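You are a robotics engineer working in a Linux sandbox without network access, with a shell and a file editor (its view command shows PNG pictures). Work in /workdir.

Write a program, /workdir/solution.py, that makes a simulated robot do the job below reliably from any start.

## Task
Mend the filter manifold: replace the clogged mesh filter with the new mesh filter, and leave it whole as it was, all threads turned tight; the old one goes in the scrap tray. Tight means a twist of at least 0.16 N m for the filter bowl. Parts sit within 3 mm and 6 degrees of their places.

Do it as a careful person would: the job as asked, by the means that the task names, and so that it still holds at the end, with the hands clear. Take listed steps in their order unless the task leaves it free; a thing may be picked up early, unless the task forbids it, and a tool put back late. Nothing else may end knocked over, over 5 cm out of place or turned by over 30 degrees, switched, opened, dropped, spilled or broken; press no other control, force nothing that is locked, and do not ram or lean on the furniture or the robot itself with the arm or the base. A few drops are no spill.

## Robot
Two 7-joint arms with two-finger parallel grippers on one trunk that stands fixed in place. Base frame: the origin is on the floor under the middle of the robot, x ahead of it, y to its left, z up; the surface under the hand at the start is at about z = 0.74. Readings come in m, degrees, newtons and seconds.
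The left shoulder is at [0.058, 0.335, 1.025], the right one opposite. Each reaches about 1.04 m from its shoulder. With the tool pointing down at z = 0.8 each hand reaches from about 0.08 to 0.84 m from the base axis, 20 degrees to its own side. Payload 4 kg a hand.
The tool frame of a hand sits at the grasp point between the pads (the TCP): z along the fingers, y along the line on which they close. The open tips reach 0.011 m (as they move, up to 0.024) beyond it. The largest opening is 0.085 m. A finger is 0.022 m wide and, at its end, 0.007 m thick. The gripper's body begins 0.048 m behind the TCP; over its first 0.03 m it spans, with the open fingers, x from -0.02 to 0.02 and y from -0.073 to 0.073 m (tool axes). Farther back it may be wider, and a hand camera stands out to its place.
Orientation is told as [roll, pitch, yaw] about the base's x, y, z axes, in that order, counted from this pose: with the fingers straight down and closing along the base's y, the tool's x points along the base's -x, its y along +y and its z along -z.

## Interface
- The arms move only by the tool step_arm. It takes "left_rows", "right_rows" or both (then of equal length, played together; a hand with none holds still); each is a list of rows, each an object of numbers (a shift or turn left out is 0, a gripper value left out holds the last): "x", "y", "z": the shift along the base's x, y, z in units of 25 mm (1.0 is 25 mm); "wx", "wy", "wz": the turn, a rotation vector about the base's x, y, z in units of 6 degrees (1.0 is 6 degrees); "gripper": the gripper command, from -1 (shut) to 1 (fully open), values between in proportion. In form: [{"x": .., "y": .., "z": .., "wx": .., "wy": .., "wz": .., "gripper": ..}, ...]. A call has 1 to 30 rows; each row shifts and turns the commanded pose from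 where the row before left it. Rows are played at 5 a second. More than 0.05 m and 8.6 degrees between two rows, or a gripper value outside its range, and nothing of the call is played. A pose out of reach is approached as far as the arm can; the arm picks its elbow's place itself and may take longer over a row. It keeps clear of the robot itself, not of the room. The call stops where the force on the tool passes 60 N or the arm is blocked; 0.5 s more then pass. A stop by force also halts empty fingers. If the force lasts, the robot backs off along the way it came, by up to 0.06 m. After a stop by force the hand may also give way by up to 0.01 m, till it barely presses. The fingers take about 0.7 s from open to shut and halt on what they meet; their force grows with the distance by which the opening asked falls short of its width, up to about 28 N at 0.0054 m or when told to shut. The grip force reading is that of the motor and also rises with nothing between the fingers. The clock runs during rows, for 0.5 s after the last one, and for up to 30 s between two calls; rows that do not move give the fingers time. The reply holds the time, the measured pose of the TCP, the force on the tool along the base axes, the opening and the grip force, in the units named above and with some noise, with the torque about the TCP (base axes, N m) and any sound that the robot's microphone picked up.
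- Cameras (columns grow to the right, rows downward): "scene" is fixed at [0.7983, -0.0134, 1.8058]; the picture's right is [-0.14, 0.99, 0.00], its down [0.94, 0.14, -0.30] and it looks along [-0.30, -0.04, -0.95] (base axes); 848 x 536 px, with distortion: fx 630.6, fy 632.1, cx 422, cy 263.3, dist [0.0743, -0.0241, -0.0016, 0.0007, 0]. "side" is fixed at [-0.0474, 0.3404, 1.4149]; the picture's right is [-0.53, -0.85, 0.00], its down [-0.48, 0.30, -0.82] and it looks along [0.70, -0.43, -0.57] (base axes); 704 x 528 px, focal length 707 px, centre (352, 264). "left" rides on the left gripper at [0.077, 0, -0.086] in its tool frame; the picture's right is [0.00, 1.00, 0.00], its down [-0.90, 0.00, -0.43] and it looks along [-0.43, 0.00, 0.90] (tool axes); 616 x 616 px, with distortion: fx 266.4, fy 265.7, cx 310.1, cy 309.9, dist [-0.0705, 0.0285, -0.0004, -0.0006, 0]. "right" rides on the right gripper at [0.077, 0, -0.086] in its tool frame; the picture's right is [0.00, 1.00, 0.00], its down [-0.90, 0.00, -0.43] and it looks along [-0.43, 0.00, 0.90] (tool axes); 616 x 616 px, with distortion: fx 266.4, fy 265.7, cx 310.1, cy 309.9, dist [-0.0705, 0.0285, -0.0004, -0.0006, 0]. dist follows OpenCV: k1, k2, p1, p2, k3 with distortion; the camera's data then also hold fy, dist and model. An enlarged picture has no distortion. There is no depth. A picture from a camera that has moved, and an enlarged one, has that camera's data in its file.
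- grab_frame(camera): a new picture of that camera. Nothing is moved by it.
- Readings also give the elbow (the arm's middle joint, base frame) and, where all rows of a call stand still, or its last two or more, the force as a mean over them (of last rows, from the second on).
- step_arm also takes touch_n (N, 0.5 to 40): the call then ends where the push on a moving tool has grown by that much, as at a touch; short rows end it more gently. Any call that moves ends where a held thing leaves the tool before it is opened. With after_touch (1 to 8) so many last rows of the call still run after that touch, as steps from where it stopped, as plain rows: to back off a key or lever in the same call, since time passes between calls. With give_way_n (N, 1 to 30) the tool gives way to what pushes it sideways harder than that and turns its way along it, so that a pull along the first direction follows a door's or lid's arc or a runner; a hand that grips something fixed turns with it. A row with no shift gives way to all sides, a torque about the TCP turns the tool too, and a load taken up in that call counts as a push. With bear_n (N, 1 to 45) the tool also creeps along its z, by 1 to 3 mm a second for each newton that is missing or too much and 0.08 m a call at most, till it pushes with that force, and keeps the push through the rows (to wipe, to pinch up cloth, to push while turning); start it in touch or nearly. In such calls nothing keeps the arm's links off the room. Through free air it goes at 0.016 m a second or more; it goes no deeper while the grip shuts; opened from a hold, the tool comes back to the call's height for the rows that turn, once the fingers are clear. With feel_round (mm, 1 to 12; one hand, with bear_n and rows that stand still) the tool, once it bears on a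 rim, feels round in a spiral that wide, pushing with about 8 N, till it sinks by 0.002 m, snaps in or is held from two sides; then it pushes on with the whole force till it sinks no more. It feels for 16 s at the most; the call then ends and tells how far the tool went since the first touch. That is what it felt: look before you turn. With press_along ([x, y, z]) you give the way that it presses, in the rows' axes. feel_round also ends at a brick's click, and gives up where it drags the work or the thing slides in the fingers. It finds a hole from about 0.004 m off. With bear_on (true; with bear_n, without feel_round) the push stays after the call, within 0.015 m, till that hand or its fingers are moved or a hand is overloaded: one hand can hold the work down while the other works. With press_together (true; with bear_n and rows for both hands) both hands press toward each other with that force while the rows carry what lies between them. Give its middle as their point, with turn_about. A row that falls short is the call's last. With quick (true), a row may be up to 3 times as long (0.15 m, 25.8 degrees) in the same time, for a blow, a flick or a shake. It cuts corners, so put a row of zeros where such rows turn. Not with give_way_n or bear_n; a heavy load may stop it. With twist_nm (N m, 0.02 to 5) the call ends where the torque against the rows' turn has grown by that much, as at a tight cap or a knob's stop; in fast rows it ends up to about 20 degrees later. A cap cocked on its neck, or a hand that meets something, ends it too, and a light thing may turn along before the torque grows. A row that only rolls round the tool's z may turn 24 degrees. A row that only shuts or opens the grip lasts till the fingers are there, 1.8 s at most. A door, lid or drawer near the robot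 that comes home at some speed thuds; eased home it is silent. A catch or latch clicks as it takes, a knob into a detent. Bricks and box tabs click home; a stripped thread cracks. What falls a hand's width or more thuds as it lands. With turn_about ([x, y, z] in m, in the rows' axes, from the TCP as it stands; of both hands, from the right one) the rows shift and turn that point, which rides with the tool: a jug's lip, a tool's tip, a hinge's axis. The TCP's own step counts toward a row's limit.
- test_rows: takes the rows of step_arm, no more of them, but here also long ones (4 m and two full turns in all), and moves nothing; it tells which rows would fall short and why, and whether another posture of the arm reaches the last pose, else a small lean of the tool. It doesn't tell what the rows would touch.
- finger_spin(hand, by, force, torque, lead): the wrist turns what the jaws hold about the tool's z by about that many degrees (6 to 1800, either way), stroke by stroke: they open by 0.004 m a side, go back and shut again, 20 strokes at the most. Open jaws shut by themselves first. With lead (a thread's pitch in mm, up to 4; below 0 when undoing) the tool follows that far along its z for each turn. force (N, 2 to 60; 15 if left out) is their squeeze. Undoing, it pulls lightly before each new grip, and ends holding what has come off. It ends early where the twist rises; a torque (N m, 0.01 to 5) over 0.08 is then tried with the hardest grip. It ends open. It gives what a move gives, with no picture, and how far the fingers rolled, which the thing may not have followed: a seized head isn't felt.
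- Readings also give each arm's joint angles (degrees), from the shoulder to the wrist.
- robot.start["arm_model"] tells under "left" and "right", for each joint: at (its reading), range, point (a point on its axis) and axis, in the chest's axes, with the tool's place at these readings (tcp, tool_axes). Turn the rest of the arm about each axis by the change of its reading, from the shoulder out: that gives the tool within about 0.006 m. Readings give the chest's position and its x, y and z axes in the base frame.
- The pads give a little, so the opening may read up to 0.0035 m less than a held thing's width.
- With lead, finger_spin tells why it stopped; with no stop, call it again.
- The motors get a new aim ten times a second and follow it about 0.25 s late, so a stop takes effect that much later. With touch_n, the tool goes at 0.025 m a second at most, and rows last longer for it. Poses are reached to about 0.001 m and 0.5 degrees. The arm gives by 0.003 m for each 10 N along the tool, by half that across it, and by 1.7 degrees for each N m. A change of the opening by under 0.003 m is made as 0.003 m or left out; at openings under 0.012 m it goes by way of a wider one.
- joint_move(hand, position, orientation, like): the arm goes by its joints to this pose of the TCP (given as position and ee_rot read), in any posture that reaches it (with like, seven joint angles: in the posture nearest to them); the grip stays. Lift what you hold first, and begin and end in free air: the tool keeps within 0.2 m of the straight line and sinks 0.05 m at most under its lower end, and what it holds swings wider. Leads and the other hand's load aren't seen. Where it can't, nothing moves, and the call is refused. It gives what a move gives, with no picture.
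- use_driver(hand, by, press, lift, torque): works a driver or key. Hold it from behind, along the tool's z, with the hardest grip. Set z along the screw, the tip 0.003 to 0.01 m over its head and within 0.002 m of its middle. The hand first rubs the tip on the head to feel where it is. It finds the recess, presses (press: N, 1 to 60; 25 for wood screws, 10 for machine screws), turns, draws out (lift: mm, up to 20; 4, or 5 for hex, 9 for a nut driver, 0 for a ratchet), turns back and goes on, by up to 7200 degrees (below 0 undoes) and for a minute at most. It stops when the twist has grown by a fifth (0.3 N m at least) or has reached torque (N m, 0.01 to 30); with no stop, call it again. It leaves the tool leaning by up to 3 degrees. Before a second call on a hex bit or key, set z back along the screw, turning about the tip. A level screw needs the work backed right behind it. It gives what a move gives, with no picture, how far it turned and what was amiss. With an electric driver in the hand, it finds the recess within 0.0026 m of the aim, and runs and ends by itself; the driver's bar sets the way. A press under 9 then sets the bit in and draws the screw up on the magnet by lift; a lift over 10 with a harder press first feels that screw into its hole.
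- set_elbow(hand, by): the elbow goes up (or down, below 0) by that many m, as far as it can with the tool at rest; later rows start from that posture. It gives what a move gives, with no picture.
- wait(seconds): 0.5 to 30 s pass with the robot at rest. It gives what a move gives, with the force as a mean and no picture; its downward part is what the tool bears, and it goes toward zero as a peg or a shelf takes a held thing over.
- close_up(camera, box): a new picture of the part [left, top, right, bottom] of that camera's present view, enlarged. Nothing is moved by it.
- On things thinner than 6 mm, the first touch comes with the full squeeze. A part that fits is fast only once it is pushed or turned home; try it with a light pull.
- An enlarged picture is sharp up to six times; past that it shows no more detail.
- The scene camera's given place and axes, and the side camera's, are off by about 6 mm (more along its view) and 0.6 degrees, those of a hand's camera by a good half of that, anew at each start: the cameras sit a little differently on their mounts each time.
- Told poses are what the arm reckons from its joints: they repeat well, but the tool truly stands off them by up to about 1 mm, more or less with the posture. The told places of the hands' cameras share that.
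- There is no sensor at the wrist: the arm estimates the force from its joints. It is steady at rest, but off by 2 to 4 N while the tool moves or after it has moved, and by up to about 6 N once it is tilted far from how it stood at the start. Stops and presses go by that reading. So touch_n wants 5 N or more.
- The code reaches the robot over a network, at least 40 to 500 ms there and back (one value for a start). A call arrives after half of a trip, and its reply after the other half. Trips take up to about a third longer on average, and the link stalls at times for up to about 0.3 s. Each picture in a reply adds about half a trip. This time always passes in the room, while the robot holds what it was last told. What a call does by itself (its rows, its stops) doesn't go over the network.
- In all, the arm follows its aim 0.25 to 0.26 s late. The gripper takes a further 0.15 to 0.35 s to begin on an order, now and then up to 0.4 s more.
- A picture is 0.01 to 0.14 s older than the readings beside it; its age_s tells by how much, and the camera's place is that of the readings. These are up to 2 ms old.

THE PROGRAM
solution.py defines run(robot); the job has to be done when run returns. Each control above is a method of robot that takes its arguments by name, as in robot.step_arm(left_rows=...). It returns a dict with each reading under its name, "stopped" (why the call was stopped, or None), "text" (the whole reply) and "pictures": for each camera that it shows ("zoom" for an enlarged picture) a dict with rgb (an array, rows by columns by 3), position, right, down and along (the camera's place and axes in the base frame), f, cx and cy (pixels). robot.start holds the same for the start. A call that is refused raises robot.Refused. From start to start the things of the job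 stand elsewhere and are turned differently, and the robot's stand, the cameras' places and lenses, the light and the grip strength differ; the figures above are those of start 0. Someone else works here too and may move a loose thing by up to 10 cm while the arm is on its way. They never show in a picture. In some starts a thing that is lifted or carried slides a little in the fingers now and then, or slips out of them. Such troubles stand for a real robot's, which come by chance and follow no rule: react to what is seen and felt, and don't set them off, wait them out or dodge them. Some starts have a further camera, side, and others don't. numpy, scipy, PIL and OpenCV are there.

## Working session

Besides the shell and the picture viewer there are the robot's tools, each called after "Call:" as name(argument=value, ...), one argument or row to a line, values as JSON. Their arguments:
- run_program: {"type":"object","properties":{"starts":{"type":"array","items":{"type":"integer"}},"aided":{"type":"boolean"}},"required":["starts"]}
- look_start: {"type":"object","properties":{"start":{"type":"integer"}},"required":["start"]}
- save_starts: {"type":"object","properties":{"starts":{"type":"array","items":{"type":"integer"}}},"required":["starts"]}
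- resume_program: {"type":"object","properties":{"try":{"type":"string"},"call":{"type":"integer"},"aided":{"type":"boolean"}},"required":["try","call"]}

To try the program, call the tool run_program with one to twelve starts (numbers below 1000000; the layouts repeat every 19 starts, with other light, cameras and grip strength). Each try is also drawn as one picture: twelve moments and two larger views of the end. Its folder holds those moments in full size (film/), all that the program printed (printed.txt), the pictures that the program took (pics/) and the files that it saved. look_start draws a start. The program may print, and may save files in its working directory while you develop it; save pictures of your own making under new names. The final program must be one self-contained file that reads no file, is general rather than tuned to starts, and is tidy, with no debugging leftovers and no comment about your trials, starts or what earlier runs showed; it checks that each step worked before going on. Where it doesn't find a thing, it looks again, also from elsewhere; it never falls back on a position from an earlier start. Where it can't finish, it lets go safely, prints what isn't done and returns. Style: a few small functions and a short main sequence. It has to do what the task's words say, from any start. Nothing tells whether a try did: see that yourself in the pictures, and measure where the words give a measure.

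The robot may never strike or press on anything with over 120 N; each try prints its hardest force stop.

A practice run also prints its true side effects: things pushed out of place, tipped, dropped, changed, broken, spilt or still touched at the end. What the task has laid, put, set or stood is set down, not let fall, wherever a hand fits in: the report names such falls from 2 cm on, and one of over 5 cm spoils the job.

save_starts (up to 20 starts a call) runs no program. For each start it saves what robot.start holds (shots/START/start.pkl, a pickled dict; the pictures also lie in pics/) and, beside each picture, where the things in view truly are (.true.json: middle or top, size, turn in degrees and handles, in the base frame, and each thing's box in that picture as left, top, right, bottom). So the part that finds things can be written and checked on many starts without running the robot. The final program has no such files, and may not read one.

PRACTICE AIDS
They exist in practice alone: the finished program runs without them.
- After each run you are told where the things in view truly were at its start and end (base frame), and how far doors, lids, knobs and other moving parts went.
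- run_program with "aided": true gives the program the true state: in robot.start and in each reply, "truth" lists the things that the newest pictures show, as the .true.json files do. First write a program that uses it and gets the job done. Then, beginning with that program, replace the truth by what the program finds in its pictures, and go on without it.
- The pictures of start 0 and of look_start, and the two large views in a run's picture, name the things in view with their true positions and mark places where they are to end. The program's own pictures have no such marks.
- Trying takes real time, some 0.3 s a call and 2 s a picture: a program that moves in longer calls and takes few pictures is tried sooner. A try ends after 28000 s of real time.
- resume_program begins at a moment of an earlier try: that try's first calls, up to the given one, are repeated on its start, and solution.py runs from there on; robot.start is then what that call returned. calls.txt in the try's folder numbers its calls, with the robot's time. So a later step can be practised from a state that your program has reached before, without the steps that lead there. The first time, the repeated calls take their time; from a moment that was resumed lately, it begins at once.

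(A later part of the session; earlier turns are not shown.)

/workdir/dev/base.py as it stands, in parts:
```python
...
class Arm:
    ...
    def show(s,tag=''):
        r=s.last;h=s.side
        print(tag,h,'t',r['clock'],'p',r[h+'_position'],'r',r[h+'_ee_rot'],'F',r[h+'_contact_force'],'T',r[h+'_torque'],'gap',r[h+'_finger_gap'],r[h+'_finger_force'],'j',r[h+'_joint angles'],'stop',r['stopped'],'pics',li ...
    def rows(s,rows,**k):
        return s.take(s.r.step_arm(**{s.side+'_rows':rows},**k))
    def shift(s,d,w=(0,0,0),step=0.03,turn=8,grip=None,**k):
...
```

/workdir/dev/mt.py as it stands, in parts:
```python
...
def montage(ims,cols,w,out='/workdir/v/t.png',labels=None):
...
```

View /workdir/start0/pics/000_scene.png

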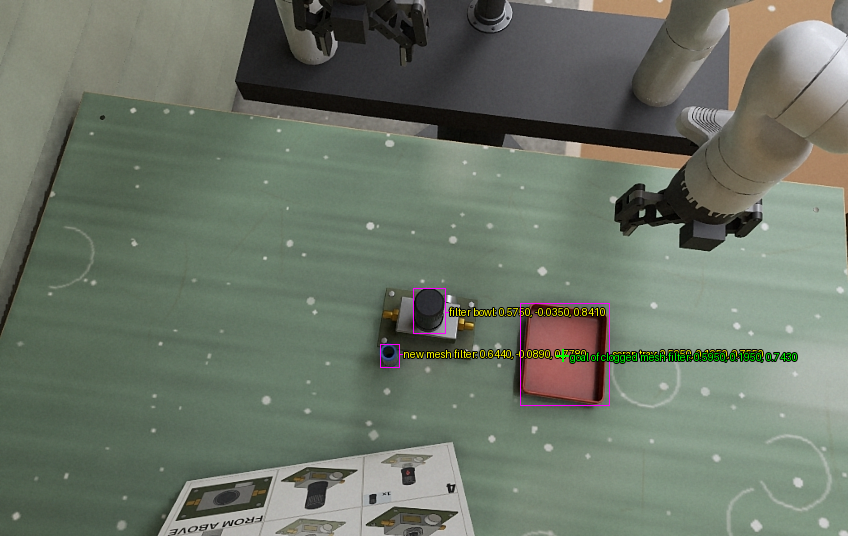

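View /workdir/start0/pics/000_right.png

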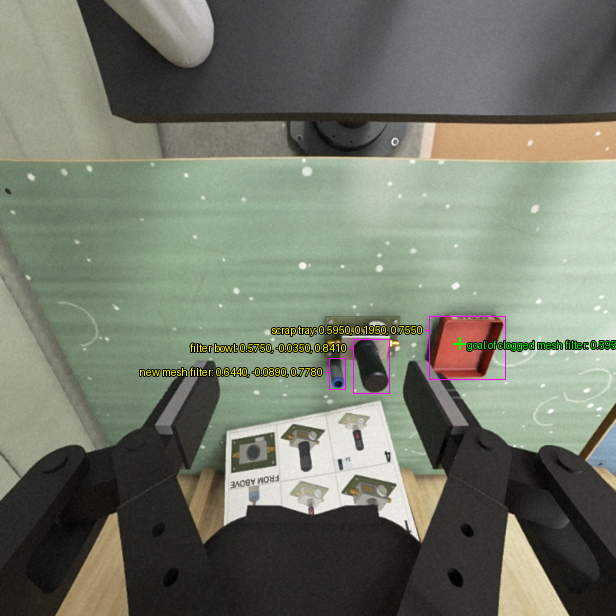

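```bash
cd /workdir && ls runs | tr '\n' ' '; ls src; cat dev/e4.py | head -120; cat dev/e5.py; cat dev/prep.py; cat dev/ev5.py; cat dev/mt.py; cat dev/sh.sh
```

```text
002_start1 003_start8 004_start8 005_start12 005_start3 005_start8 006_start14 006_start2 006_start7 006_start9 007_start0 007_start12 007_start15 007_start2 007_start3 007_start5 007_start6 007_start8 008_start1 008_start10 008_start11 008_start13 008_start14 008_start16 008_start17 008_start18 008_start19 008_start4 008_start7 008_start9 009_start0 import json
S=np.array([0.06,-0.335,1.025])
def az(p): return np.degrees(np.arctan2(p[1]-S[1],p[0]-S[0]))
def tilt_for(ps,yaw=None):
    for t in range(0,45,3):
        ok=True
        for p in ps:
            y=np.radians(az(p)-25 if yaw is None else yaw); a=np.radians(t)
            z=np.array([np.sin(a)*np.cos(y),np.sin(a)*np.sin(y),-np.cos(a)])
            if np.linalg.norm(np.array(p)-0.3095*z-S)>0.722: ok=False
        if ok: return t
def G(w): return 2*w/0.085-1
SH=[]
def shot(robot,R,tag,p=None,half=70):
    r=robot.grab_frame(camera='right'); pic=r['pictures']['right']
    rec=dict(tag=tag,truth=r['truth'],pos=R.pos.tolist(),rot=R.last['right_ee_rot'],gap=R.last['right_finger_gap'],pic=pic)
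    log('     ',tag,[(t['name'][:10],t['centre'],t['tilt']) for t in r['truth'] if 'filter' in t['name']])
    if p is not None:
        v=np.array(p)-pic['position']; z=v@pic['along']
        u=pic['cx']+pic['f']*(v@pic['right'])/z; w=pic['cy']+pic['f']*(v@pic['down'])/z
        u=np.clip(u,half,616-half);w=np.clip(w,half,616-half)
        rec['zoom']=robot.close_up(camera='right',box=[int(u-half),int(w-half),int(u+half),int(w+half)])['pictures']['zoom']
    SH.append(rec); return r
def where(robot,R,name,tag,p=None,half=70):
    t=thing(shot(robot,R,tag,p,half),name)
    if t is None: t=thing(robot.grab_frame(camera='scene'),name)
    return np.array(t['centre']),t['tilt']
def goto(R,p,yaw,tilt,**k):
    R.go(p,rot=(0,-tilt,yaw),**k)
    if np.linalg.norm(R.pos-p)>0.0015 and not R.last['stopped']: R.go(p,rot=(0,-tilt,yaw))
def pick(robot,R,name,p,dz,yaw,tilt,w,up):
    for i in range(3):
        goto(R,np.r_[p[:2],p[2]+dz+up],yaw,tilt,step=.04,grip=G(w+0.03))
        q,tl=where(robot,R,name,'over '+name,p)
        moved=np.linalg.norm(q-p)>0.004; p=q
        if tl>20: raise RuntimeError('fallen '+name)
        if not moved: break
        log('MOVED',name,q)
    goto(R,p+[0,0,dz],yaw,tilt,step=.015); brief(R,'at '+name)
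    shot(robot,R,'around '+name,p,100)
    R.grip(-1); brief(R,'grip')
    shot(robot,R,'gripped '+name,p,100)
    return p
def job(robot):
    R=Arm(robot,'right'); L=Arm(robot,'left')
    b=np.array(thing(robot.start,'filter bowl')['centre']); tray=np.array(thing(robot.start,'scrap tray','top')['top'])
    L.go([0.36,0.48,1.12],50,step=.045)
    goto(R,np.array([0.45,-0.1,1.1]),0,10,step=.045)
    n,_=where(robot,R,'new mesh filter','survey')
    R.go([b[0]-.03,b[1],0.99],0,step=.045); shot(robot,R,'cal',b+[0,0,.05],50)
    R.shift([0,0,0],[0,0,-90],turn=23.9); shot(robot,R,'cal',b+[0,0,.05],50)
    R.shift([0.03,0,-0.05])
    R.shift([0,0,0],[0,0,-90],turn=23.9); shot(robot,R,'cal',b+[0,0,.05],70)
    R.shift([0,0,0],[0,0,-110],turn=23.9); shot(robot,R,'cal',b+[0,0,.05],70)
    R.shift(np.r_[b[:2],0.864]-R.pos,step=0.02,grip=0.5); brief(R,'down')
    shot(robot,R,'around bowl')
    roll=lambda a:[{'wz':a/13/6}]*13
    for i in range(7):
        R.rows([{'gripper':-1}]+roll(300)); brief(R,'undo')
        if i>=4:
            z=R.pos[2]; R.shift([0,0,0.012],step=.003,touch_n=12); brief(R,'pull')
            shot(robot,R,'pull')
            if not R.last['stopped']: break
            R.shift([0,0,z-R.pos[2]])
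        R.rows([{'gripper':.5},{'z':0.0017/.025}]+roll(-300))
    R.shift([0,0,0.972-R.pos[2]],step=.008); brief(R,'lifted')
    shot(robot,R,'bowl lifted')

    rng=np.random.default_rng(int(abs(robot.start['right_position'][0])*1e5))
    def drop(name,w,t,y):
        a=np.radians(rng.uniform(150,280)); d=rng.uniform(0.03,0.15); u=np.array([np.cos(a),np.sin(a),0])
        R.shift(u*d,step=.02)
        r=R.shift(u*0.05,step=.015,grip=G(w+0.008)); brief(R,'drop '+name)
        log('dropped at',np.round(R.pos-b,3))
        R.shift([0,0,0.0],grip=1)
        goto(R,np.array([b[0]-.08,b[1]-.03,1.03]),0,0,step=.04); r=shot(robot,R,'search')
        t=thing(r,name) or thing(robot.grab_frame(camera='scene'),name)
        log('LANDED',name,t and (np.round(np.array(t['centre'])-[b[0],b[1],0],3).tolist(),t['tilt'],t['yaw'],t['size']))
        if t is None: return
        p=np.array(t['centre'])
        if p[2]<0.7: return
        SH.pop(); shot(robot,R,'search '+name,p,45)
        for yy in (0,-80):
            tl=tilt_for([np.r_[p[:2],.92]],yy) 
            if tl is None: continue
            h=np.array([np.cos(np.radians(yy)),np.sin(np.radians(yy))])
            goto(R,np.r_[p[:2]-0.02*h,max(p[2]+0.13,0.93 if np.linalg.norm(p[:2]-b[:2])<0.15 else 0.88)],yy,tl,step=.04); shot(robot,R,'near '+name,p,100 if 'bowl' in name else 70 if 'mesh' in name else 45)
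        R.shift([0,0,0.96-R.pos[2]])
    y=az(b)-25
    drop('filter bowl',.045,0,y)
    pick(robot,R,'filter spring',np.r_[b[:2],0.874],0.0165,y,0,0.022,0.05)
    R.shift([0,0,0.025],step=.008)
    drop('filter spring',.022,0,y)
    pick(robot,R,'clogged mesh filter',np.r_[b[:2],0.826],0.032,y,0,0.026,0.06)
    R.shift([0,0,0.96-R.pos[2]],step=.008)
    drop('clogged mesh filter',.026,0,y)
    goto(R,np.array([b[0]-.08,b[1]-.03,1.03]),0,0,step=.04)
    n,_=where(robot,R,'new mesh filter','look')
    t=tilt_for([np.r_[b[:2],.965],np.r_[n[:2],.9]])
    goto(R,np.r_[n[:2],.92],az(n)-25,t,step=.03)
    n=pick(robot,R,'new mesh filter',n,0.032,az(n)-25,t,0.026,0.07)
    R.shift([0,0,0.09],step=.015)
    goto(R,np.r_[(n[:2]+b[:2])/2,.965],y,t,step=.03)
    goto(R,np.r_[b[:2],.965],y,t,step=.03)
    drop('new mesh filter',.026,0,y)
    goto(R,np.r_[b[:2]-[.03,0],.96],0,0,step=.03); shot(robot,R,'manifold',np.r_[b[:2],.78],100)
def run(robot):
    import pickle,traceback
    try: job(robot)
    except Exception: log(traceback.format_exc()); print('failed')
    pickle.dump(SH,open('shots.pkl','wb'))
import time,pickle
def R_(yaw,tilt): return Rot.from_euler('xyz',[0,-tilt,yaw],degrees=True)
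def rows_to(a,b,n=None):
    a=np.array(a,float);b=np.array(b,float)
    n=n or int(max(1,np.ceil(np.abs(b-a)[3:].max()/30)))
    ps=np.linspace(a,b,n+1); out=[]
    for p,q in zip(ps,ps[1:]):
        w=(R_(*q[3:])*R_(*p[3:]).inv()).as_rotvec(degrees=True)
        out.append(dict(zip(('x','y','z','wx','wy','wz'),map(float,np.r_[(q-p)[:3]/.025,w/6]))))
    return out
def run(robot):
    R=Arm(robot,'right'); L=Arm(robot,'left')
    L.go([0.36,0.48,1.12],50,step=.045)
    R.go([0.45,-0.1,1.05],0,step=.045)
    here=[.45,-.1,1.05,0,0]
    first=True
    for p in ([.575,-.035,.85],[.43,-.1,.80],[.675,-.035,.85]):
        for tilt in (-90,-70,-50,-30,30,50):
            s=''
            for yaw in range(-390,61,30):
                t=time.time(); r=robot.test_rows(right_rows=rows_to(here,p+[yaw,tilt])); dt=time.time()-t
                ok=r['text'].startswith('every row')
                s+='#' if ok else '.'
                if not ok and (first or yaw==-180): log('   ',list(r),round(dt,2),r['text'][:400]); first=False
            log(p,tilt,s,round(dt,2))
    P=[]
    for g in (1,.5,0.03,-.4,-1):
        R.grip(g); P.append((R.last['right_finger_gap'],R.pos,R.last['right_ee_rot'],robot.grab_frame(camera='right')['pictures']['right']))
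    R.grip(1)
    for y,t in ((-180,-45),(-90,-90)):
        q=[.45,-.1,.95,y,t]
        rows=rows_to(here,q,40)
        t0=time.time();R.rows(rows[:20]);R.rows(rows[20:]); brief(R,'at'); log(time.time()-t0,R.last['right_joint angles'],R.last['right_elbow']); here=q
        for c in ('scene','left'): P.append((0,R.pos,R.last['right_ee_rot'],robot.grab_frame(camera=c)['pictures'][c]))
        pic=P[-2][3]; v=R.pos+[0,0,0.03]-pic['position']; z=v@pic['along']
        u=pic['cx']+pic['f']*(v@pic['right'])/z; w=pic['cy']+pic['f']*(v@pic['down'])/z
        P.append((0,R.pos,R.last['right_ee_rot'],robot.close_up(camera='scene',box=[int(u-170),int(max(0,w-130)),int(u+170),int(w+130)])['pictures']['zoom']))
    pickle.dump(P,open('P.pkl','wb'))
import pickle,glob,sys,numpy as np,cv2
sys.path.insert(0,'dev')
import vis
def flat(p):
    K=np.array([[p['f'],0,p['cx']],[0,p['fy'],p['cy']],[0,0,1]]); K2=K.copy(); K2[1,1]=p['f']
    q={k:v for k,v in p.items() if k not in('dist','fy')}; q['rgb']=cv2.undistort(p['rgb'],K,np.array(p['dist']),None,K2); return q
Z=pickle.load(open('dev/Z.pkl','rb')); W={}
for d in sorted(glob.glob('runs/00[78]_*')):
    S=pickle.load(open(d+'/shots.pkl','rb'))
    rgb=S[1]['pic']['rgb']; tab=np.median(rgb[20:330].reshape(-1,3),0)
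    P=[flat(s['pic']) for s in S[:5]]
    W[d[5:]]=(P,tab,S[0]['truth'],[(s['pos'],s['rot']) for s in S[:5]])
    m=vis.calibrate(P,tab,True)
    for z in Z:
        if z['run']==d[5:]: z['mount']=m
pickle.dump(Z,open('dev/Z.pkl','wb')); pickle.dump(W,open('dev/W.pkl','wb'))
import sys; sys.path.insert(0,'dev')
from ev1 import *
from ev4 import feats
W=pickle.load(open('dev/W.pkl','rb'))
ims=[]
k='007_start2'; P,tab,t,pr=W[k]; z=[z for z in Z if z['run']==k][0]; b=z['b']
def ortho(v,c,half,step,h):
    a=np.arange(-half,half,step); x,y=np.meshgrid(c[0]+a,c[1]+a,indexing='ij')
    return cv2.remap(v.picture['rgb'],v.project(np.dstack([x,y,x*0+h])).astype(np.float32),None,1)
for i,h in ((1,.746),(1,.77),(1,.788),(2,.77),(3,.77),(2,.788)):
    im=ortho(View(P[i],z['mount']),b,.1,.0004,h).copy()
    for g in range(0,500,50): im[g,::3]=255; im[::3,g]=255
    ims.append(im)
montage(ims,3,500)
import json,glob
for i in range(0,19,2):
  for f in glob.glob(f'shots/{i}/pics/*.true.json'):
    for x in (lambda j: j if isinstance(j,list) else j['things'])(json.load(open(f))):
        if 'leaf' in x['name']: print(i,{k:v for k,v in x.items() if k!='box'}); break
    else: continue
    break
for part,tags in ((NEW,('new over stem','over new mesh filter','new set')),(OLD,('old lifted','over clogged mesh filter'))):
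  for tag in tags:
    F=[]
    for z in Z:
        if z['tag']==tag and tpose(z,part):
            v=mkview(z); s=Sight(part,v,tpose(z,part)[0]); w=s.wall(tpose(z,part)[0],UP)[12:-8]; m=np.median(w.reshape(-1,3),0); l=np.log(w.mean(2)+.1)
            F.append([m[1],(m[0]-m[2])/m[1],np.abs(blur(l,1)-blur(l,3)).mean(),np.abs(np.diff(blur(l,1.2),axis=0)).mean()])
    print(tag,np.round(np.min(F,0),3),np.round(np.max(F,0),3))
import pickle,sys,numpy as np,cv2
def montage(ims,cols,w,out='/workdir/v/t.png',labels=None):
    t=[]
    for i,im in enumerate(ims):
        if im.ndim==2: im=np.repeat((np.clip(im,0,1)*255).astype(np.uint8)[...,None],3,2)
        s=w/max(im.shape[:2]); im=cv2.resize(im[:,:,::-1],None,fx=s,fy=s,interpolation=cv2.INTER_AREA if s<1 else cv2.INTER_CUBIC)
        c=np.zeros((w,w,3),np.uint8); c[:im.shape[0],:im.shape[1]]=im[:w,:w]
        if labels: cv2.putText(c,str(labels[i]),(3,14),0,0.45,(0,255,255),1)
        t.append(c)
    t+=[t[0]*0]*(-len(t)%cols)
    cv2.imwrite(out,np.vstack([np.hstack(t[i:i+cols]) for i in range(0,len(t),cols)]))
#!/bin/bash
sed -E "s/'(new mesh f|clogged me|filter spr|filter bow)', /\1 /g; s/new mesh f(ilter)?/new/g; s/clogged me(sh filter)?/old/g; s/filter spr(ing)?/spr/g; s/filter bowl?/bowl/g; s/, / /g; s/([^0-9])0\./\1./g; s/; the commanded pose.*//; s/ \(right hand\)//; s/ j7 [-0-9.]+//; s/^ +/  /; s/the force on the tool changed by as much as was asked/TOUCH/" "$@"
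```

```bash
cd /workdir && grep -n "finger_spin" dev/*.py; grep -h -i "spin" -r runs/00[2-6]*/log.txt runs/00[2-6]*/printed.txt runs/00[2-6]*/calls.txt 2>/dev/null | head -12 | cut -c1-420
python - <<'E'
import pickle,numpy as np
from scipy.spatial.transform import Rotation as R
for i in range(0,19,3):
    s=pickle.load(open(f'shots/{i}/start.pkl','rb'))
    for h in ('right','left'):
        p=s['pictures'][h]; A=R.from_euler('xyz',s[h+'_ee_rot'],degrees=True).as_matrix()*[-1,1,-1]
        print(i,h,np.round((np.array(p['position'])-s[h+'_position'])@A,4),np.round(np.array(p['along'])@A,3),p['f'],p['cx'],p['cy'],p['rgb'].shape,type(p['position']).__name__)
print({k:v for k,v in p.items() if k!='rgb'})
E
grep -rh "LANDED" runs/00[78]*/log.txt | bash dev/sh.sh | cut -c1-70 | sort | head -90 | paste - - | cut -c1-150
```

```text
dev/e1.py:9:    r=R.take(robot.finger_spin(hand='right',by=-120,force=30,lead=-2)); R.show('spin'); print(r['text'])
dev/e2.py:18:    R.take(robot.finger_spin(hand='right',by=90,force=30,torque=0.3,lead=2)); brief(R,'spin')
dev/e2.py:20:    R.take(robot.finger_spin(hand='right',by=90,force=60,torque=1.0,lead=2)); brief(R,'spin')
spin t 42.3 p [0.5249, -0.0347, 0.8629] r [0.1, 0.1, 141.7] F [-0.6, 1.6, 0.5] T 0.05 gap 0.0672 0.1 j7 -31.7 | the twist at the wrist rose to the torque asked for {'fingers rolled': 1.0, 'strokes': 2}
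spin t 51.5 p [0.5245, -0.0353, 0.8647] r [0.0, 0.2, 51.6] F [-0.8, 1.4, -0.4] T 0.24 gap 0.0672 0.1 j7 -128.0 |  {'fingers rolled': 90.0, 'strokes': 2}
spin t 43.5 p [0.5243, -0.0347, 0.8646] r [0.2, 0.0, 147.5] F [-0.2, -1.9, 1.4] T 0.19 gap 0.0671 0.2 j7 -23.1 | the twist at the wrist rose to the torque asked for {'fingers rolled': 1.0, 'strokes': 2}
spin t 53.3 p [0.5254, -0.0342, 0.8664] r [0.0, 0.2, 57.6] F [1.0, -1.0, 0.3] T -0.03 gap 0.0675 0.1 j7 -121.0 |  {'fingers rolled': 90.0, 'strokes': 2}
spin t 42.1 p [0.5747, -0.1342, 0.8643] r [0.2, 0.0, 148.1] F [0.6, 1.5, -0.2] T 0.02 gap 0.0673 0.1 j7 -25.8 | the twist at the wrist rose to the torque asked for {'fingers rolled': 0.0, 'strokes': 2}
spin t 51.2 p [0.5753, -0.1341, 0.8643] r [-0.1, 0.2, 58.3] F [-0.1, 0.4, 0.1] T -0.23 gap 0.0677 0.1 j7 -114.1 |  {'fingers rolled': 90.0, 'strokes': 2}
spin t 42.0 p [0.5255, 0.0147, 0.8646] r [-0.4, 0.1, 148.0] F [1.0, -0.1, 0.1] T -0.1 gap 0.0672 0.0 j7 -36.0 | the twist at the wrist rose to the torque asked for {'fingers rolled': 1.0, 'strokes': 2}
spin t 50.5 p [0.5257, 0.0148, 0.8662] r [0.1, -0.2, 58.3] F [0.9, 0.0, 0.3] T -0.14 gap 0.0676 0.1 j7 -128.8 |  {'fingers rolled': 90.0, 'strokes': 2}
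spin right t 75.6 p [0.575, 0.0155, 0.8764] r [0.6, -0.1, 30.5] F [0.9, 0.1, -0.8] T [-0.16, 0.08, -0.04] gap 0.0677 0.0 j [20.7, 54.1, -30.9, 58.8, 25.2, 72.9, 162.6] stop None pics []
spin right t 150.4 p [0.5742, 0.0154, 0.8814] r [-0.3, 0.2, 30.6] F [0.9, -0.5, -0.1] T [0.06, -0.03, -0.13] gap 0.0677 0.1 j [18.8, 55.6, -38.2, 57.8, 32.1, 75.9, 159.0] stop None pics []
spin right t 227.1 p [0.5744, 0.0163, 0.8854] r [-0.4, 0.2, 30.6] F [0.5, -0.9, -0.2] T [0.15, -0.02, 0.06] gap 0.0677 0.0 j [18.3, 56.0, -40.2, 57.2, 33.6, 77.0, 158.3] stop None pics []
spin right t 249.6 p [0.5744, 0.0159, 0.8875] r [-0.5, 0.1, 30.5] F [0.6, 0.2, -0.3] T [0.01, -0.03, 0.03] gap 0.0677 0.1 j [18.4, 55.7, -40.1, 57.3, 33.6, 77.2, 158.1] stop None pics []
0 right [ 0.0769 -0.0001 -0.086 ] [-0.429  0.002  0.903] 266.4 310.1 309.9 (616, 616, 3) ndarray
0 left [ 0.0766  0.0004 -0.0852] [-0.429  0.001  0.903] 266.4 310.1 309.9 (616, 616, 3) ndarray
3 right [ 0.0772  0.0002 -0.0862] [-0.43   0.001  0.903] 266.4 310.1 309.9 (616, 616, 3) ndarray
3 left [ 0.076   0.0001 -0.085 ] [-0.43   0.001  0.903] 266.4 310.1 309.9 (616, 616, 3) ndarray
6 right [ 0.077   0.0002 -0.0861] [-0.429  0.001  0.903] 266.4 310.1 309.9 (616, 616, 3) ndarray
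6 left [ 0.0763 -0.0001 -0.0852] [-0.429 -0.     0.904] 266.4 310.1 309.9 (616, 616, 3) ndarray
9 right [ 0.0764 -0.0002 -0.0863] [-0.43  -0.     0.903] 266.4 310.1 309.9 (616, 616, 3) ndarray
9 left [ 0.0779  0.     -0.0845] [-0.43  -0.     0.903] 266.4 310.1 309.9 (616, 616, 3) ndarray
12 right [ 0.0765 -0.0007 -0.0861] [-0.43   0.001  0.903] 266.4 310.1 309.9 (616, 616, 3) ndarray
12 left [ 0.0771  0.0009 -0.0848] [-0.431  0.     0.903] 266.4 310.1 309.9 (616, 616, 3) ndarray
15 right [ 0.0767 -0.0003 -0.0862] [-0.428 -0.     0.904] 266.4 310.1 309.9 (616, 616, 3) ndarray
15 left [ 0.0769  0.0009 -0.0849] [-0.43  -0.     0.903] 266.4 310.1 309.9 (616, 616, 3) ndarray
18 right [ 0.0772 -0.0002 -0.0862] [-0.43  -0.001  0.902] 266.4 310.1 309.9 (616, 616, 3) ndarray
18 left [ 0.0764  0.0003 -0.0853] [-0.429  0.     0.903] 266.4 310.1 309.9 (616, 616, 3) ndarray
{'position': array([0.3555, 0.1577, 1.1815]), 'right': array([0.0013, 1.    , 0.    ]), 'down': array([ 0.9023, -0.0013,  0.431 ]), 'along': array([ 4.310e-01, -6.000e-04, -9.023e-01]), 'f': 266.4, 'cx': 310.1, 'cy': 309.9, 'fy': 265.7, 'dist': array([-0.0705,  0.0285, -0.0004, -0.0006,  0.    ]), 'model': 'radial', 'age_s': 0.093}
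LANDED bowl ([-.045 .121 .764] 91 -56.0 [.049 .049 .106])	LANDED bowl ([-.049 -.215 .764] 91 150.0 [.049 .049 .106])
LANDED bowl ([-.076 -.26 .764] 91 -18.0 [.049 .049 .106])	LANDED bowl ([-.145 .025 .764] 91 -92.0 [.049 .049 .106])
LANDED bowl ([-.243 .715 .757] 92 87.0 [.049 .049 .106])	LANDED bowl ([-.371 -.035 .763] 91 -163.0 [.049 .049 .106])
LANDED bowl ([.0 .0 .849] 0 -35.0 [.049 .049 .106])	LANDED bowl ([.028 -.372 .764] 91 -63.0 [.049 .049 .106])
LANDED bowl ([.092 -.192 .764] 91 175.0 [.049 .049 .106])	LANDED bowl ([.096 -.139 .764] 91 177.0 [.049 .049 .106])
LANDED bowl ([.159 -.299 .763] 91 -23.0 [.049 .049 .106])	LANDED bowl ([.228 -.159 .764] 91 -169.0 [.049 .049 .106])
LANDED new ([-.021 -.254 .753] 90 -7.0 [.026 .026 .076])	LANDED new ([-.091 -.076 .753] 90 -18.0 [.026 .026 .076])
LANDED new ([-.094 -.046 .753] 90 -54.0 [.026 .026 .076])	LANDED new ([-.142 .009 .753] 90 101.0 [.026 .026 .076])
LANDED new ([-.159 -.046 .753] 90 -12.0 [.026 .026 .076])	LANDED new ([-.175 -.062 .753] 90 90.0 [.026 .026 .076])
LANDED new ([-.318 -.017 .753] 90 153.0 [.026 .026 .076])	LANDED new ([-.357 .607 .013] 90 29.0 [.026 .026 .076])
LANDED old ([-.046 -.139 .753] 90 63.0 [.026 .026 .076])	LANDED old ([-.069 -.19 .753] 90 -157.0 [.026 .026 .076])
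LANDED old ([-.072 .06 .753] 90 -10.0 [.026 .026 .076])	LANDED old ([-.077 -.08 .756] 85 -78.0 [.026 .026 .076])
LANDED old ([-.096 -.062 .753] 90 -4.0 [.026 .026 .076])	LANDED old ([-.101 -.11 .753] 90 -49.0 [.026 .026 .076])
LANDED old ([-.133 .103 .753] 90 -162.0 [.026 .026 .076])	LANDED old ([-.139 .004 .753] 90 -19.0 [.026 .026 .076])
LANDED old ([-.142 .011 .753] 90 -102.0 [.026 .026 .076])	LANDED old ([-.251 -.491 .753] 90 72.0 [.026 .026 .076])
LANDED old ([.029 -.201 .753] 90 -170.0 [.026 .026 .076])	LANDED spr ([-.023 -.338 .75] 0 -122.0 [.022 .022 .02])
LANDED spr ([-.028 -.112 .751] 90 -23.0 [.022 .022 .02])	LANDED spr ([-.031 -.145 .751] 90 -175.0 [.022 .022 .02])
LANDED spr ([-.108 -.076 .751] 90 -52.0 [.022 .022 .02])	LANDED spr ([-.12 -.648 .011] 90 -144.0 [.022 .022 .02])
LANDED spr ([-.182 -.06 .75] 0 -81.0 [.022 .022 .02])	LANDED spr ([-.185 .006 .751] 90 -92.0 [.022 .022 .02])
LANDED spr ([-.354 .086 .75] 107 130.0 [.022 .022 .02])	LANDED spr ([-.357 -.175 .747] 90 -180.0 [.022 .022 .02])
LANDED spr ([-.869 -.708 .011] 90 -145.0 [.022 .022 .02])	LANDED spr ([.006 -.113 .75] 0 -81.0 [.022 .022 .02])
```

```bash
cd /workdir && cat > src/main.py <<'E'
"""Replace the clogged mesh filter of the filter manifold.

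The hand cameras find the parts by fitting their outlines, and a height map of the bench keeps
the gripper clear of everything else. Each move of a part is checked by feel and by sight; a part
that is not where it should be is searched for and picked up as it lies.

A pose of a hand is [x, y, z, yaw, tilt]: the jaws always close along a level line, and the tilt
swings the fingers from straight down toward the heading given by the yaw.
"""
from dataclasses import dataclass, replace
from functools import lru_cache
from itertools import combinations, product
from typing import Callable, NamedTuple

import cv2
import numpy as np
from scipy.optimize import least_squares
from scipy.spatial import cKDTree
from scipy.spatial.transform import Rotation

UP = np.array([0.0, 0.0, 1.0])
BENCH = 0.74
BLOCK_TOP = 0.788
TRAY_FLOOR, TRAY_RIM = 0.743, 0.77
MAP_CORNER, MAP_CELL, MAP_SHAPE = np.array([-0.1, -1.0]), 0.002, (1000, 700)
MARGIN, HEADROOM = 0.015, 0.02  # kept beside and above things while travelling
FULL_GAP = 0.085
PITCH, STROKE = 0.002, 300  # of the bowl's thread; degrees in one turn of the wrist
TWIST = 0.3  # N m with which the bowl is tightened


class Mishap(Exception):
    """A step went wrong in a way that another try may mend."""


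class Unfinished(Exception):
    """The job cannot go on."""


class Place(NamedTuple):
    centre: np.ndarray
    axis: np.ndarray

    @property
    def stands(self):
        return abs(self.axis[2]) > 0.94


# ---------------------------------------------------------------- geometry

def length(vectors):
    return np.linalg.norm(vectors, axis=-1)


def unit(vectors):
    return vectors / (length(vectors)[..., None] + 1e-12)


def angle(first, second):
    return np.degrees(np.arccos(np.clip((unit(first) * unit(second)).sum(-1), -1, 1)))


def bearing(vector):
    return np.degrees(np.arctan2(vector[1], vector[0]))


def heading(yaw):
    return np.array([np.cos(np.radians(yaw)), np.sin(np.radians(yaw)), 0])


def wrapped(degrees):
    return (degrees + 180) % 360 - 180


def grid(*ranges):
    return np.array(list(product(*ranges)), float)


def tool_axes(poses):
    return Rotation.from_euler('ZY', poses[..., 3:] * [1, -1], degrees=True).as_matrix() * [-1, 1, -1]


def resampled(poses, shift, turn):
    """The path through the poses, in even steps of at most this shift and turn."""
    steps = np.diff(poses, axis=0)
    way = np.r_[0, np.cumsum(np.maximum(length(steps[:, :3]) / shift, length(steps[:, 3:]) / turn))]
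    marks = np.linspace(0, way[-1], int(way[-1]) + 2)
    return np.column_stack([np.interp(marks, way, column) for column in np.transpose(poses)])


def tip_reach(gap):
    return 0.011 + 0.013 * np.sqrt(max(0, 1 - (gap / FULL_GAP) ** 2))


def gripper_boxes(gap):
    """Fingers and palm (the first eight), camera and wrist, as ranges along the tool's axes."""
    pad, tip = gap / 2, tip_reach(gap)
    half = [(-0.011, 0.011, pad, pad + 0.007, tip - 0.038, tip),
            (-0.011, 0.011, pad, pad + 0.014, tip - 0.045, tip - 0.007),
            (-0.02, 0.02, pad, pad + 0.027, -0.085, tip - 0.04),
            (-0.02, 0.02, 0, min(0.073, pad + 0.05), -0.085, -0.048)]
    other_half = [(a, b, -d, -c, e, f) for a, b, c, d, e, f in half]
    rest = [(0, 0.105, -0.02, 0.02, -0.125, -0.07),
            (0, 0.085, -0.045, 0.045, -0.17, -0.125),
            (-0.046, 0.046, -0.055, 0.055, -0.36, -0.085)]
    return np.reshape(half + other_half + rest, (-1, 3, 2))


@lru_cache
def gripper_points(*gaps):
    """Points all over the gripper's surface at these openings, in the tool frame."""
    faces = []
    for box in np.vstack([gripper_boxes(gap) for gap in gaps]):
        points = grid(*(np.linspace(low, high, 2 + int((high - low) / 0.009)) for low, high in box))
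        faces.append(points[(points[..., None] == box).any((1, 2))])
    return np.unique(np.vstack(faces), axis=0)


def slab(middle, yaw, xs, ys, top):
    """The upper corners of a box that is set out from a point along a heading."""
    corners = middle + grid(xs, ys) @ [heading(yaw), heading(yaw + 90)]
    return np.c_[corners[:, :2], np.full(4, top)]


def build_up(heights, points):
    """Raise the height map to the top of the points, all over their footprint."""
    cells = np.round((points[:, :2] - MAP_CORNER) / MAP_CELL).astype(np.int32)
    layer = cv2.fillConvexPoly(np.zeros_like(heights), cv2.convexHull(cells), points[:, 2].max())
    np.maximum(heights, layer, out=heights)


def look_up(heights, points):
    cells = np.round((points[..., :2] - MAP_CORNER) / MAP_CELL).astype(int)
    return heights[cells[..., 1].clip(0, MAP_SHAPE[0] - 1), cells[..., 0].clip(0, MAP_SHAPE[1] - 1)]


def lowest(poses, body, heights):
    """The least height of the TCP, for each pose, that keeps these tool points over the map."""
    points = body @ np.swapaxes(tool_axes(poses), -1, -2)
    return (look_up(heights, points + poses[..., None, :3]) - points[..., 2]).max(-1)


# ---------------------------------------------------------------- the parts and how they look

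def ramp(value, low, high):
    return np.clip((value - low) / (high - low), 0, 1)


def blur(image, sigma):
    return cv2.GaussianBlur(image, (0, 0), sigma)


def disc(size):
    return cv2.getStructuringElement(cv2.MORPH_ELLIPSE, (int(size) | 1,) * 2)


def blue(view, pixel):
    red, _, blue_ = cv2.split(blur(view.rgb, 1))
    return ramp((blue_ - red) / (blue_ + red + 0.15), 0.06, 0.16)


def black(view, pixel):
    rgb = blur(view.rgb, 1)
    red, green, blue_ = cv2.split(rgb)
    light = rgb.max(2)
    around = cv2.dilate(light, np.ones((3, 3)), iterations=max(2, round(0.002 / pixel)))
    dark = ramp(light, 0.48, 0.36)
    edge = ramp(light / (around + 0.01), 0.8, 0.6) * ramp(light, 0.7, 0.6)
    sheen = ramp(green - (red + blue_) / 2, 0.07, 0.04) * ramp(light, 0.95, 0.8)
    return np.maximum.reduce([dark, edge, sheen]) * ramp(np.abs(red - blue_), 0.22, 0.16)


def coiled(view, pixel):
    light = np.log(blur(view.rgb[..., [0, 2]].mean(2), 0.00022 / pixel) + 0.15)
    wires = view.free * ramp(cv2.morphologyEx(light, cv2.MORPH_TOPHAT, disc(0.0032 / pixel)), 0.08, 0.16)
    coil = cv2.morphologyEx(wires, cv2.MORPH_CLOSE, disc(0.005 / pixel))
    return cv2.dilate(cv2.morphologyEx(coil, cv2.MORPH_OPEN, disc(0.0015 / pixel)), disc(0.001 / pixel))


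def clogged(wall):
    return ramp(np.abs(blur(wall[12:-8], 1) - blur(wall[12:-8], 3)).mean(), 0.035, 0.055)


def clean(wall):
    return 1 - clogged(wall)


def striped(wall):
    along, around = (np.abs(np.diff(wall, axis=axis)).mean() + 1e-6 for axis in (0, 1))
    return ramp(along / around, 0.5, 1.8)


def ribbed(wall):
    top, bottom = (np.abs(np.diff(zone.mean(0), 2)).mean() + 1e-6 for zone in (wall[-15:-2], wall[2:15]))
    return ramp(top / bottom, 0.3, 1.5)


@dataclass(eq=False)
class Part:
    name: str
    cue: Callable  # how much each pixel of a view looks like it
    marks: Callable  # how much an unrolled wall looks like its own, the right way up
    profile: tuple  # rings of (height, radius, whether the wall above the ring shows the cue)
    bore: float  # radius of the hole through it
    width: float  # opening of the jaws that hold it
    hold: float  # where it is pinched, above its centre
    seat: float  # height of its centre when it is put on the manifold

    def __post_init__(self):
        self.half, self.radius = self.profile[-1][0], self.profile[0][1]

    def extent(self, axis, direction=UP):
        """How far it reaches from its centre along a direction."""
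        share = min(1, abs(axis @ direction))
        return self.half * share + self.radius * np.sqrt(1 - share ** 2)

    def rims(self, place):
        across = unit(np.cross(place.axis, [0.6, 0.48, 0.64]))
        turns = np.linspace(0, 2 * np.pi, 32, endpoint=False)[:, None]
        circle = np.cos(turns) * across + np.sin(turns) * np.cross(place.axis, across)
        return np.array([place.centre + h * place.axis + r * circle for h, r, _ in self.profile])

    def outline(self, place):
        return self.rims(place).reshape(-1, 3)


CAPPED = ((-0.038, 0.013, 1), (-0.0305, 0.013, 0), (0.0305, 0.013, 1), (0.038, 0.013, 0))
COIL = ((-0.01, 0.011, 1), (0.01, 0.011, 0))
COLLARED = ((-0.053, 0.0245, 1), (-0.036, 0.0245, 1), (-0.033, 0.022, 1), (0.05, 0.0225, 1), (0.053, 0.02, 0))
NEW = Part('new mesh filter', blue, clean, CAPPED, bore=0.0085, width=0.0258, hold=0.01, seat=0.826)
OLD = replace(NEW, name='clogged mesh filter', marks=clogged)
SPRING = Part('filter spring', coiled, striped, COIL, bore=0.008, width=0.0214, hold=0, seat=0.874)
BOWL = Part('filter bowl', black, ribbed, COLLARED, bore=0, width=0.0443, hold=0.024, seat=0.849)


# ---------------------------------------------------------------- seeing

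@dataclass
class View:
    """A pinhole picture, with its colours balanced and the gripper's own pixels marked as not free."""
    origin: np.ndarray
    axes: np.ndarray
    focal: float
    middle: np.ndarray
    rgb: np.ndarray = None
    free: np.ndarray = None

    def mounted(self, error):
        return replace(self, origin=self.origin + self.axes @ error[:3],
                       axes=self.axes @ Rotation.from_rotvec(error[3:]).as_matrix())

    def project(self, points):
        local = (points - self.origin) @ self.axes
        return local[..., :2] / np.maximum(local[..., 2:], 0.005) * self.focal + self.middle

    def on_level(self, pixels, z):
        rays = np.insert((pixels - self.middle) / self.focal, 2, 1, axis=-1) @ self.axes.T
        return self.origin + rays * (z - self.origin[2]) / np.minimum(rays[..., 2:], -0.01)

    def pixel_size(self, point):
        return max((point - self.origin) @ self.axes[:, 2], 0.05) / self.focal

    def sample(self, image, points):
        return cv2.remap(image, self.project(points).astype(np.float32), None, cv2.INTER_LINEAR)


def fill(canvas, pixels, value):
    corners = np.round(pixels.reshape(-1, 2) * 16).astype(np.int32)
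    cv2.fillConvexPoly(canvas, cv2.convexHull(corners), value, shift=4)


def draw(part, place, view, corner, shape):
    """The cue that the part would give in a window of the view."""
    canvas = np.zeros(shape, np.float32)
    rims = part.rims(place)
    eye = (view.origin - place.centre) @ place.axis
    for i in sorted(range(len(rims) - 1), key=lambda i: -abs(part.profile[i][0] - eye)):
        fill(canvas, view.project(rims[i:i + 2]) - corner, part.profile[i][2])
    if part.bore and abs(eye) > part.half:
        cap = rims[-2:] if eye > 0 else rims[:2]
        middles = cap.mean(1, keepdims=True)
        mouths = view.project(middles + unit(cap - middles) * part.bore) - corner
        area, hole = cv2.intersectConvexConvex(*mouths.astype(np.float32))
        if area > 1:
            fill(canvas, hole, 0)
    return canvas


class Sight:
    """What one view shows of one part that is thought to be near a point."""

    def __init__(self, part, view, point):
        self.part, self.view, self.pixel = part, view, view.pixel_size(point)
        self.cue = part.cue(view, self.pixel).astype(np.float32)

    def window(self, place, margin):
        """Cue, free pixels, a way to draw the part and the pixel size, in a small window round a place."""
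        pixel = self.view.pixel_size(place.centre)
        step = max(1, round(0.0008 / pixel))
        outline = self.view.project(self.part.outline(place))
        corner = np.floor(outline.min(0) - margin / pixel)
        size = np.minimum(np.ceil((outline.max(0) + margin / pixel - corner) / step), 400).astype(int)

        def shrink(image):
            return cv2.resize(image, size, interpolation=cv2.INTER_AREA)

        def cut(image):
            return shrink(cv2.warpAffine(image, np.c_[np.eye(2), -corner], size * step, flags=cv2.INTER_NEAREST))

        def model(other):
            return shrink(draw(self.part, other, self.view, corner, size[::-1] * step))

        return cut(self.cue), cut(self.view.free), model, pixel * step

    def match(self, place, must_show=0.85):
        """Overlap, from 0 to 1, of the cue with the part drawn at this place."""
        cue, free, model, pixel = self.window(place, 0.006)
        drawn = model(place)
        near = cv2.dilate(drawn, np.ones((3, 3)), iterations=max(1, round(0.004 / pixel))) > 0
        union = (np.maximum(cue, drawn) * free * near).sum()
        return (np.minimum(cue, drawn) * free).sum() / max(union, must_show * drawn.sum(), 1)

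    def misfit(self, around, softness):
        """The blurred difference between cue and drawing, as a function of places near this one."""
        cue, free, model, pixel = self.window(around, 0.006 + 3 * softness)
        gain = 2e4 * pixel * np.sqrt(softness)
        return lambda place: gain * blur((model(place) - cue) * free, softness / pixel).ravel()

    def marks(self, place):
        """How well the wall that faces the camera bears the part's own marks."""
        facing = unit(np.cross(place.axis, np.cross(self.view.origin - place.centre, place.axis)))
        turns = np.linspace(-0.8, 0.8, 48)[:, None]
        arc = self.part.width / 2 * (np.cos(turns) * facing + np.sin(turns) * np.cross(place.axis, facing))
        wall = place.centre + np.linspace(-0.9, 0.9, 48)[:, None, None] * self.part.half * place.axis + arc
        return self.part.marks(np.log(self.view.sample(blur(self.view.rgb.mean(2), 1), wall) + 0.1))

    def guesses(self, heights):
        """The best places, standing or lying on the map, for each strong patch of the cue."""
        part = self.part
        small = cv2.resize(self.cue * self.view.free, None, fx=0.25, fy=0.25, interpolation=cv2.INTER_AREA)
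        heat = blur(small, part.radius / self.pixel / 4)
        peaks = np.argwhere((heat == cv2.dilate(heat, np.ones((7, 7)))) & (heat > 0.1))
        peaks = sorted(peaks, key=lambda peak: -heat[tuple(peak)])[:8]
        offset = part.half - 0.004 if part.cue is blue else 0
        for peak, level in product(peaks, (BENCH, BLOCK_TOP)):
            for axes in ([UP, -UP], [heading(yaw) for yaw in range(0, 360, 15)]):
                places = []
                for axis in axes:
                    height = level + part.extent(axis) + offset * axis[2]
                    place = Place(self.view.on_level(4 * peak[::-1] + 1.5, height) - offset * axis, axis)
                    if abs(look_up(heights, place.centre) - level) < 0.012:
                        places.append(place)
                if places:
                    yield max(places, key=self.match)


def fit(sights, place, shifts, turns=()):
    """The place that suits the sights best; shifts and turns are how far it is likely to be off."""
    moves = np.array([np.r_[s, 0, 0, 0] for s in shifts] + [np.r_[0, 0, 0, np.radians(t)] for t in turns])
    sizes = length(moves * np.repeat([1, sights[0].part.half + 0.01], 3))

    def moved(amounts):
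        twist = amounts @ moves
        return Place(place.centre + twist[:3], Rotation.from_rotvec(twist[3:]).apply(place.axis))

    def misfit(amounts):
        return np.concatenate([measure(moved(amounts)) for measure in measures])

    amounts = np.zeros(len(moves))
    for softness in (0.004, 0.002, 0.001):
        measures = [sight.misfit(moved(amounts), softness) for sight in sights]
        for _ in range(5):
            slope = np.array([(misfit(amounts + nudge) - misfit(amounts - nudge)) / (2 * nudge.max())
                              for nudge in np.diag(0.0006 / sizes)])
            step = np.linalg.solve(slope @ slope.T + np.eye(len(moves)), slope @ misfit(amounts) + amounts)
            size = np.abs(step * sizes).max() + 1e-9
            amounts = amounts - step * min(1, 1.5 * softness / size)
            if size < softness / 15:
                break
    return moved(amounts)


def fit_resting(sights, place, rise=0.0005, lean=0):
    """Fit a part that rests on something: it may be shifted, and turned if it lies."""
    turns = [] if place.stands else [15 * UP]
    if lean:
        turns += list(lean * np.eye(3)[:2]) if place.stands else [lean * unit(np.cross(UP, place.axis))]
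    return fit(sights, place, np.diag([0.03, 0.03, rise]), turns)


def belief(sights, place):
    """How surely the part is at this place, by the two sights that show it best."""
    best = sorted(sights, key=lambda sight: -sight.match(place))[:2]
    return np.mean([sight.match(place) * (0.4 + 0.6 * sight.marks(place)) for sight in best])


def recognise(sights, guesses):
    """The most believable place that a fit of all sights reaches from one of the guesses."""
    def refined(place):
        matches = [sight.match(place) for sight in sights]
        clear = [sight for sight, match in zip(sights, matches) if match >= 0.6 * max(matches)]
        return fit_resting(clear, place, 0.008, 5) if len(clear) > 1 else fit_resting(clear, place)

    ranked = sorted(guesses, key=lambda place: -belief(sights, place))
    best = max(map(refined, ranked[:4]), key=lambda place: belief(sights, place))
    return max(map(refined, [best, Place(best.centre, -best.axis)]), key=lambda place: belief(sights, place))


def is_green(rgb):
    return rgb[..., 1] > 1.08 * rgb[..., [0, 2]].max(-1)


def specks(view):
    """Pixels of the light specks on the bench."""
    ground = cv2.medianBlur((ramp(view.rgb, 0, 2) * 255).astype(np.uint8), 31) / 127.5 + 0.01
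    gain = (view.rgb / ground).min(2)
    clear = cv2.erode((is_green(ground) & (blur(gain, 1) > 0.8)).astype(np.uint8), np.ones((15, 15)))
    _, _, stats, middles = cv2.connectedComponentsWithStats((blur(gain, 0.8) > 1.13).astype(np.uint8))
    found = [m for m, area in zip(middles, stats[:, 4]) if 6 < area < 300 and clear[int(m[1]), int(m[0])]]
    return np.reshape(found, (-1, 2))


def mount_error(views):
    """The error of the camera's mount that makes all views agree about the specks on the bench."""
    marks = [specks(view) for view in views]

    def on_bench(error):
        return [view.mounted(error).on_level(pixels, BENCH)[:, :2] for view, pixels in zip(views, marks)]

    def misfit(error):
        points = on_bench(error)
        return np.concatenate([(points[i][a] - points[j][b]).ravel() for i, j, a, b in pairs] + [0.04 * error])

    error = np.zeros(6)
    for reach in (0.025, 0.012, 0.005, 0.002):
        points, pairs = on_bench(error), []
        for i, j in combinations(range(len(views)), 2):
            distances, nearest = cKDTree(points[j]).query(points[i])
            pairs.append((i, j, distances < reach, nearest[distances < reach]))
        error = least_squares(misfit, error, loss='cauchy', f_scale=reach / 5, x_scale=0.003).x
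    return error


def patches(view, mask):
    """The outlines of the patches of a mask, in pixels, the largest first."""
    solid = cv2.morphologyEx((mask * view.free).astype(np.uint8), cv2.MORPH_CLOSE, disc(7))
    outlines, _ = cv2.findContours(solid, cv2.RETR_EXTERNAL, cv2.CHAIN_APPROX_SIMPLE)
    return [o[:, 0] for o in sorted(outlines, key=cv2.contourArea, reverse=True) if cv2.contourArea(o) > 1000]


def footprint(view, pixels, z):
    return cv2.convexHull(view.on_level(pixels, z)[:, :2].astype(np.float32))


def see_tray(view):
    """Middle, yaw and half sizes of the red tray, if the view shows the whole of it."""
    red, green, blue_ = cv2.split(blur(view.rgb, 1))
    for pixels in patches(view, (red > 1.5 * green) & (blue_ > 0.62 * green)):
        area, shared = cv2.intersectConvexConvex(*(1000 * footprint(view, pixels, z) for z in (BENCH, TRAY_RIM)))
        if area > 10000:
            middle, sizes, yaw = cv2.minAreaRect(shared)
            if 115 < min(sizes) and max(sizes) < 170:
                return np.r_[middle, 0] / 1000, yaw, np.array(sizes) / 2000
    return None


def see_leaflet(view):
    """The standing leaflet as a flight of steps that rises from its near edge, if it is in view."""
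    rgb = blur(view.rgb, 1)
    for pixels in patches(view, (rgb.min(2) > 1.1) & (rgb.min(2) > 0.85 * rgb.max(2))):
        corners = cv2.approxPolyDP(footprint(view, pixels, BENCH), 0.006, True)[:, 0]
        edges = [(a, b) for a, b in zip(corners, np.roll(corners, 1, 0)) if length(a - b) > 0.15]
        if edges:
            a, b = min(edges, key=lambda edge: length(sum(edge) / 2 - view.origin[:2]))
            middle, yaw = np.r_[(a + b) / 2, 0], bearing(b - a) + 90
            if 0.5 < middle[0] < 1.1 and abs(middle[1]) < 0.5:
                yaw += 180 * (heading(yaw) @ (middle - view.origin) < 0)
                side = 0.22 + max(0, 0.42 - length(a - b)) / 2
                return [slab(middle, yaw, (d, 0.2), (-side, side), BENCH + 2 * (d + 0.004))
                        for d in np.arange(0, 0.135, 0.004)]
    return []


def see_manifold(views, axis):
    """The manifold's body as boxes, turned to the brass fittings at its two ends."""
    offsets = grid(*[np.arange(-0.08, 0.08, 0.002)] * 2, [0])
    offsets = offsets[np.abs(length(offsets) - 0.067) < 0.012]
    red, green, blue_ = np.mean([v.sample(v.rgb, (axis + offsets + 0.768 * UP)[None])[0] for v in views], 0).T
    brass = ramp((red - blue_) * (red > green), 0.1, 0.3)
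    yaw = wrapped(np.degrees(np.angle(brass @ (offsets @ [1, 1j, 0]) ** 2)) + 180) / 2
    boxes = [((-0.052, 0.052), (-0.079, 0.079), 0.749), ((-0.03, 0.03), (-0.049, 0.049), BLOCK_TOP),
             ((-0.044, 0), (0.01, 0.042), 0.785), ((-0.01, 0.01), (-0.076, 0.076), 0.778),
             ((-0.02, 0.02), (-0.02, 0.02), 0.797), ((-0.006, 0.006), (-0.006, 0.006), 0.878)]
    return [slab(axis, yaw, *box) for box in boxes]


def see_bare(views, spots):
    """Those of the spots that have bare bench all round them in one of the views."""
    around = spots[:, None] + grid(*[np.linspace(-0.04, 0.04, 9)] * 2, [0])
    shares = [view.sample(is_green(blur(view.rgb, 2)) * view.free, around).mean(1) for view in views]
    return spots[np.max(shares, 0) > 0.93]


# ---------------------------------------------------------------- a hand and its camera

class Hand:
    def __init__(self, robot, side):
        self.robot, self.side, self.reply = robot, side, robot.start
        self.sign = 1 if side == 'left' else -1
        self.shoulder = np.array([0.058, 0.335 * self.sign, 1.025])
        self.home = np.array([0.36, 0.48 * self.sign, 1.12, 50 * self.sign, 0])
        self.lens = robot.start['pictures'][side]
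        self.mount, self.balance, self.first_views = np.zeros(6), 1, []

    @property
    def gap(self):
        return self.reply[f'{self.side}_finger_gap']

    @property
    def position(self):
        return np.array(self.reply[f'{self.side}_position'])

    @property
    def axes(self):
        return Rotation.from_euler('xyz', self.reply[f'{self.side}_ee_rot'], degrees=True).as_matrix() * [-1, 1, -1]

    @property
    def pose(self):
        return np.r_[self.position, wrapped(bearing(self.axes[:, 1]) - 90), bearing(-self.axes[2, ::-2])]

    def holds(self, part):
        return abs(self.gap - part.width) < 0.003

    def yaw_at(self, point, turn):
        """The yaw that is turned this far outward from the arm's line to a point."""
        return bearing(point - self.shoulder) + self.sign * turn

    def strain(self, poses):
        """How hard poses are on the arm's reach and wrist, with the elbow up; 1 is the limit."""
        axes = tool_axes(poses)
        line = poses[..., :3] - 0.3095 * axes[..., 2] - self.shoulder
        reach, sideways = length(line), unit(np.cross(UP, line))
        cosine = np.clip((reach ** 2 + 0.3143 ** 2 - 0.4208 ** 2) / (2 * reach * 0.3143), -1, 1)[..., None]
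        forearm = cosine * unit(line) - np.sqrt(1 - cosine ** 2) * np.cross(unit(line), sideways)
        hinge = np.cross(forearm, axes[..., 2])
        return np.maximum.reduce([1 + 2 * (reach - 0.72), 1 + 2 * (0.33 - reach), angle(hinge, sideways) / 120,
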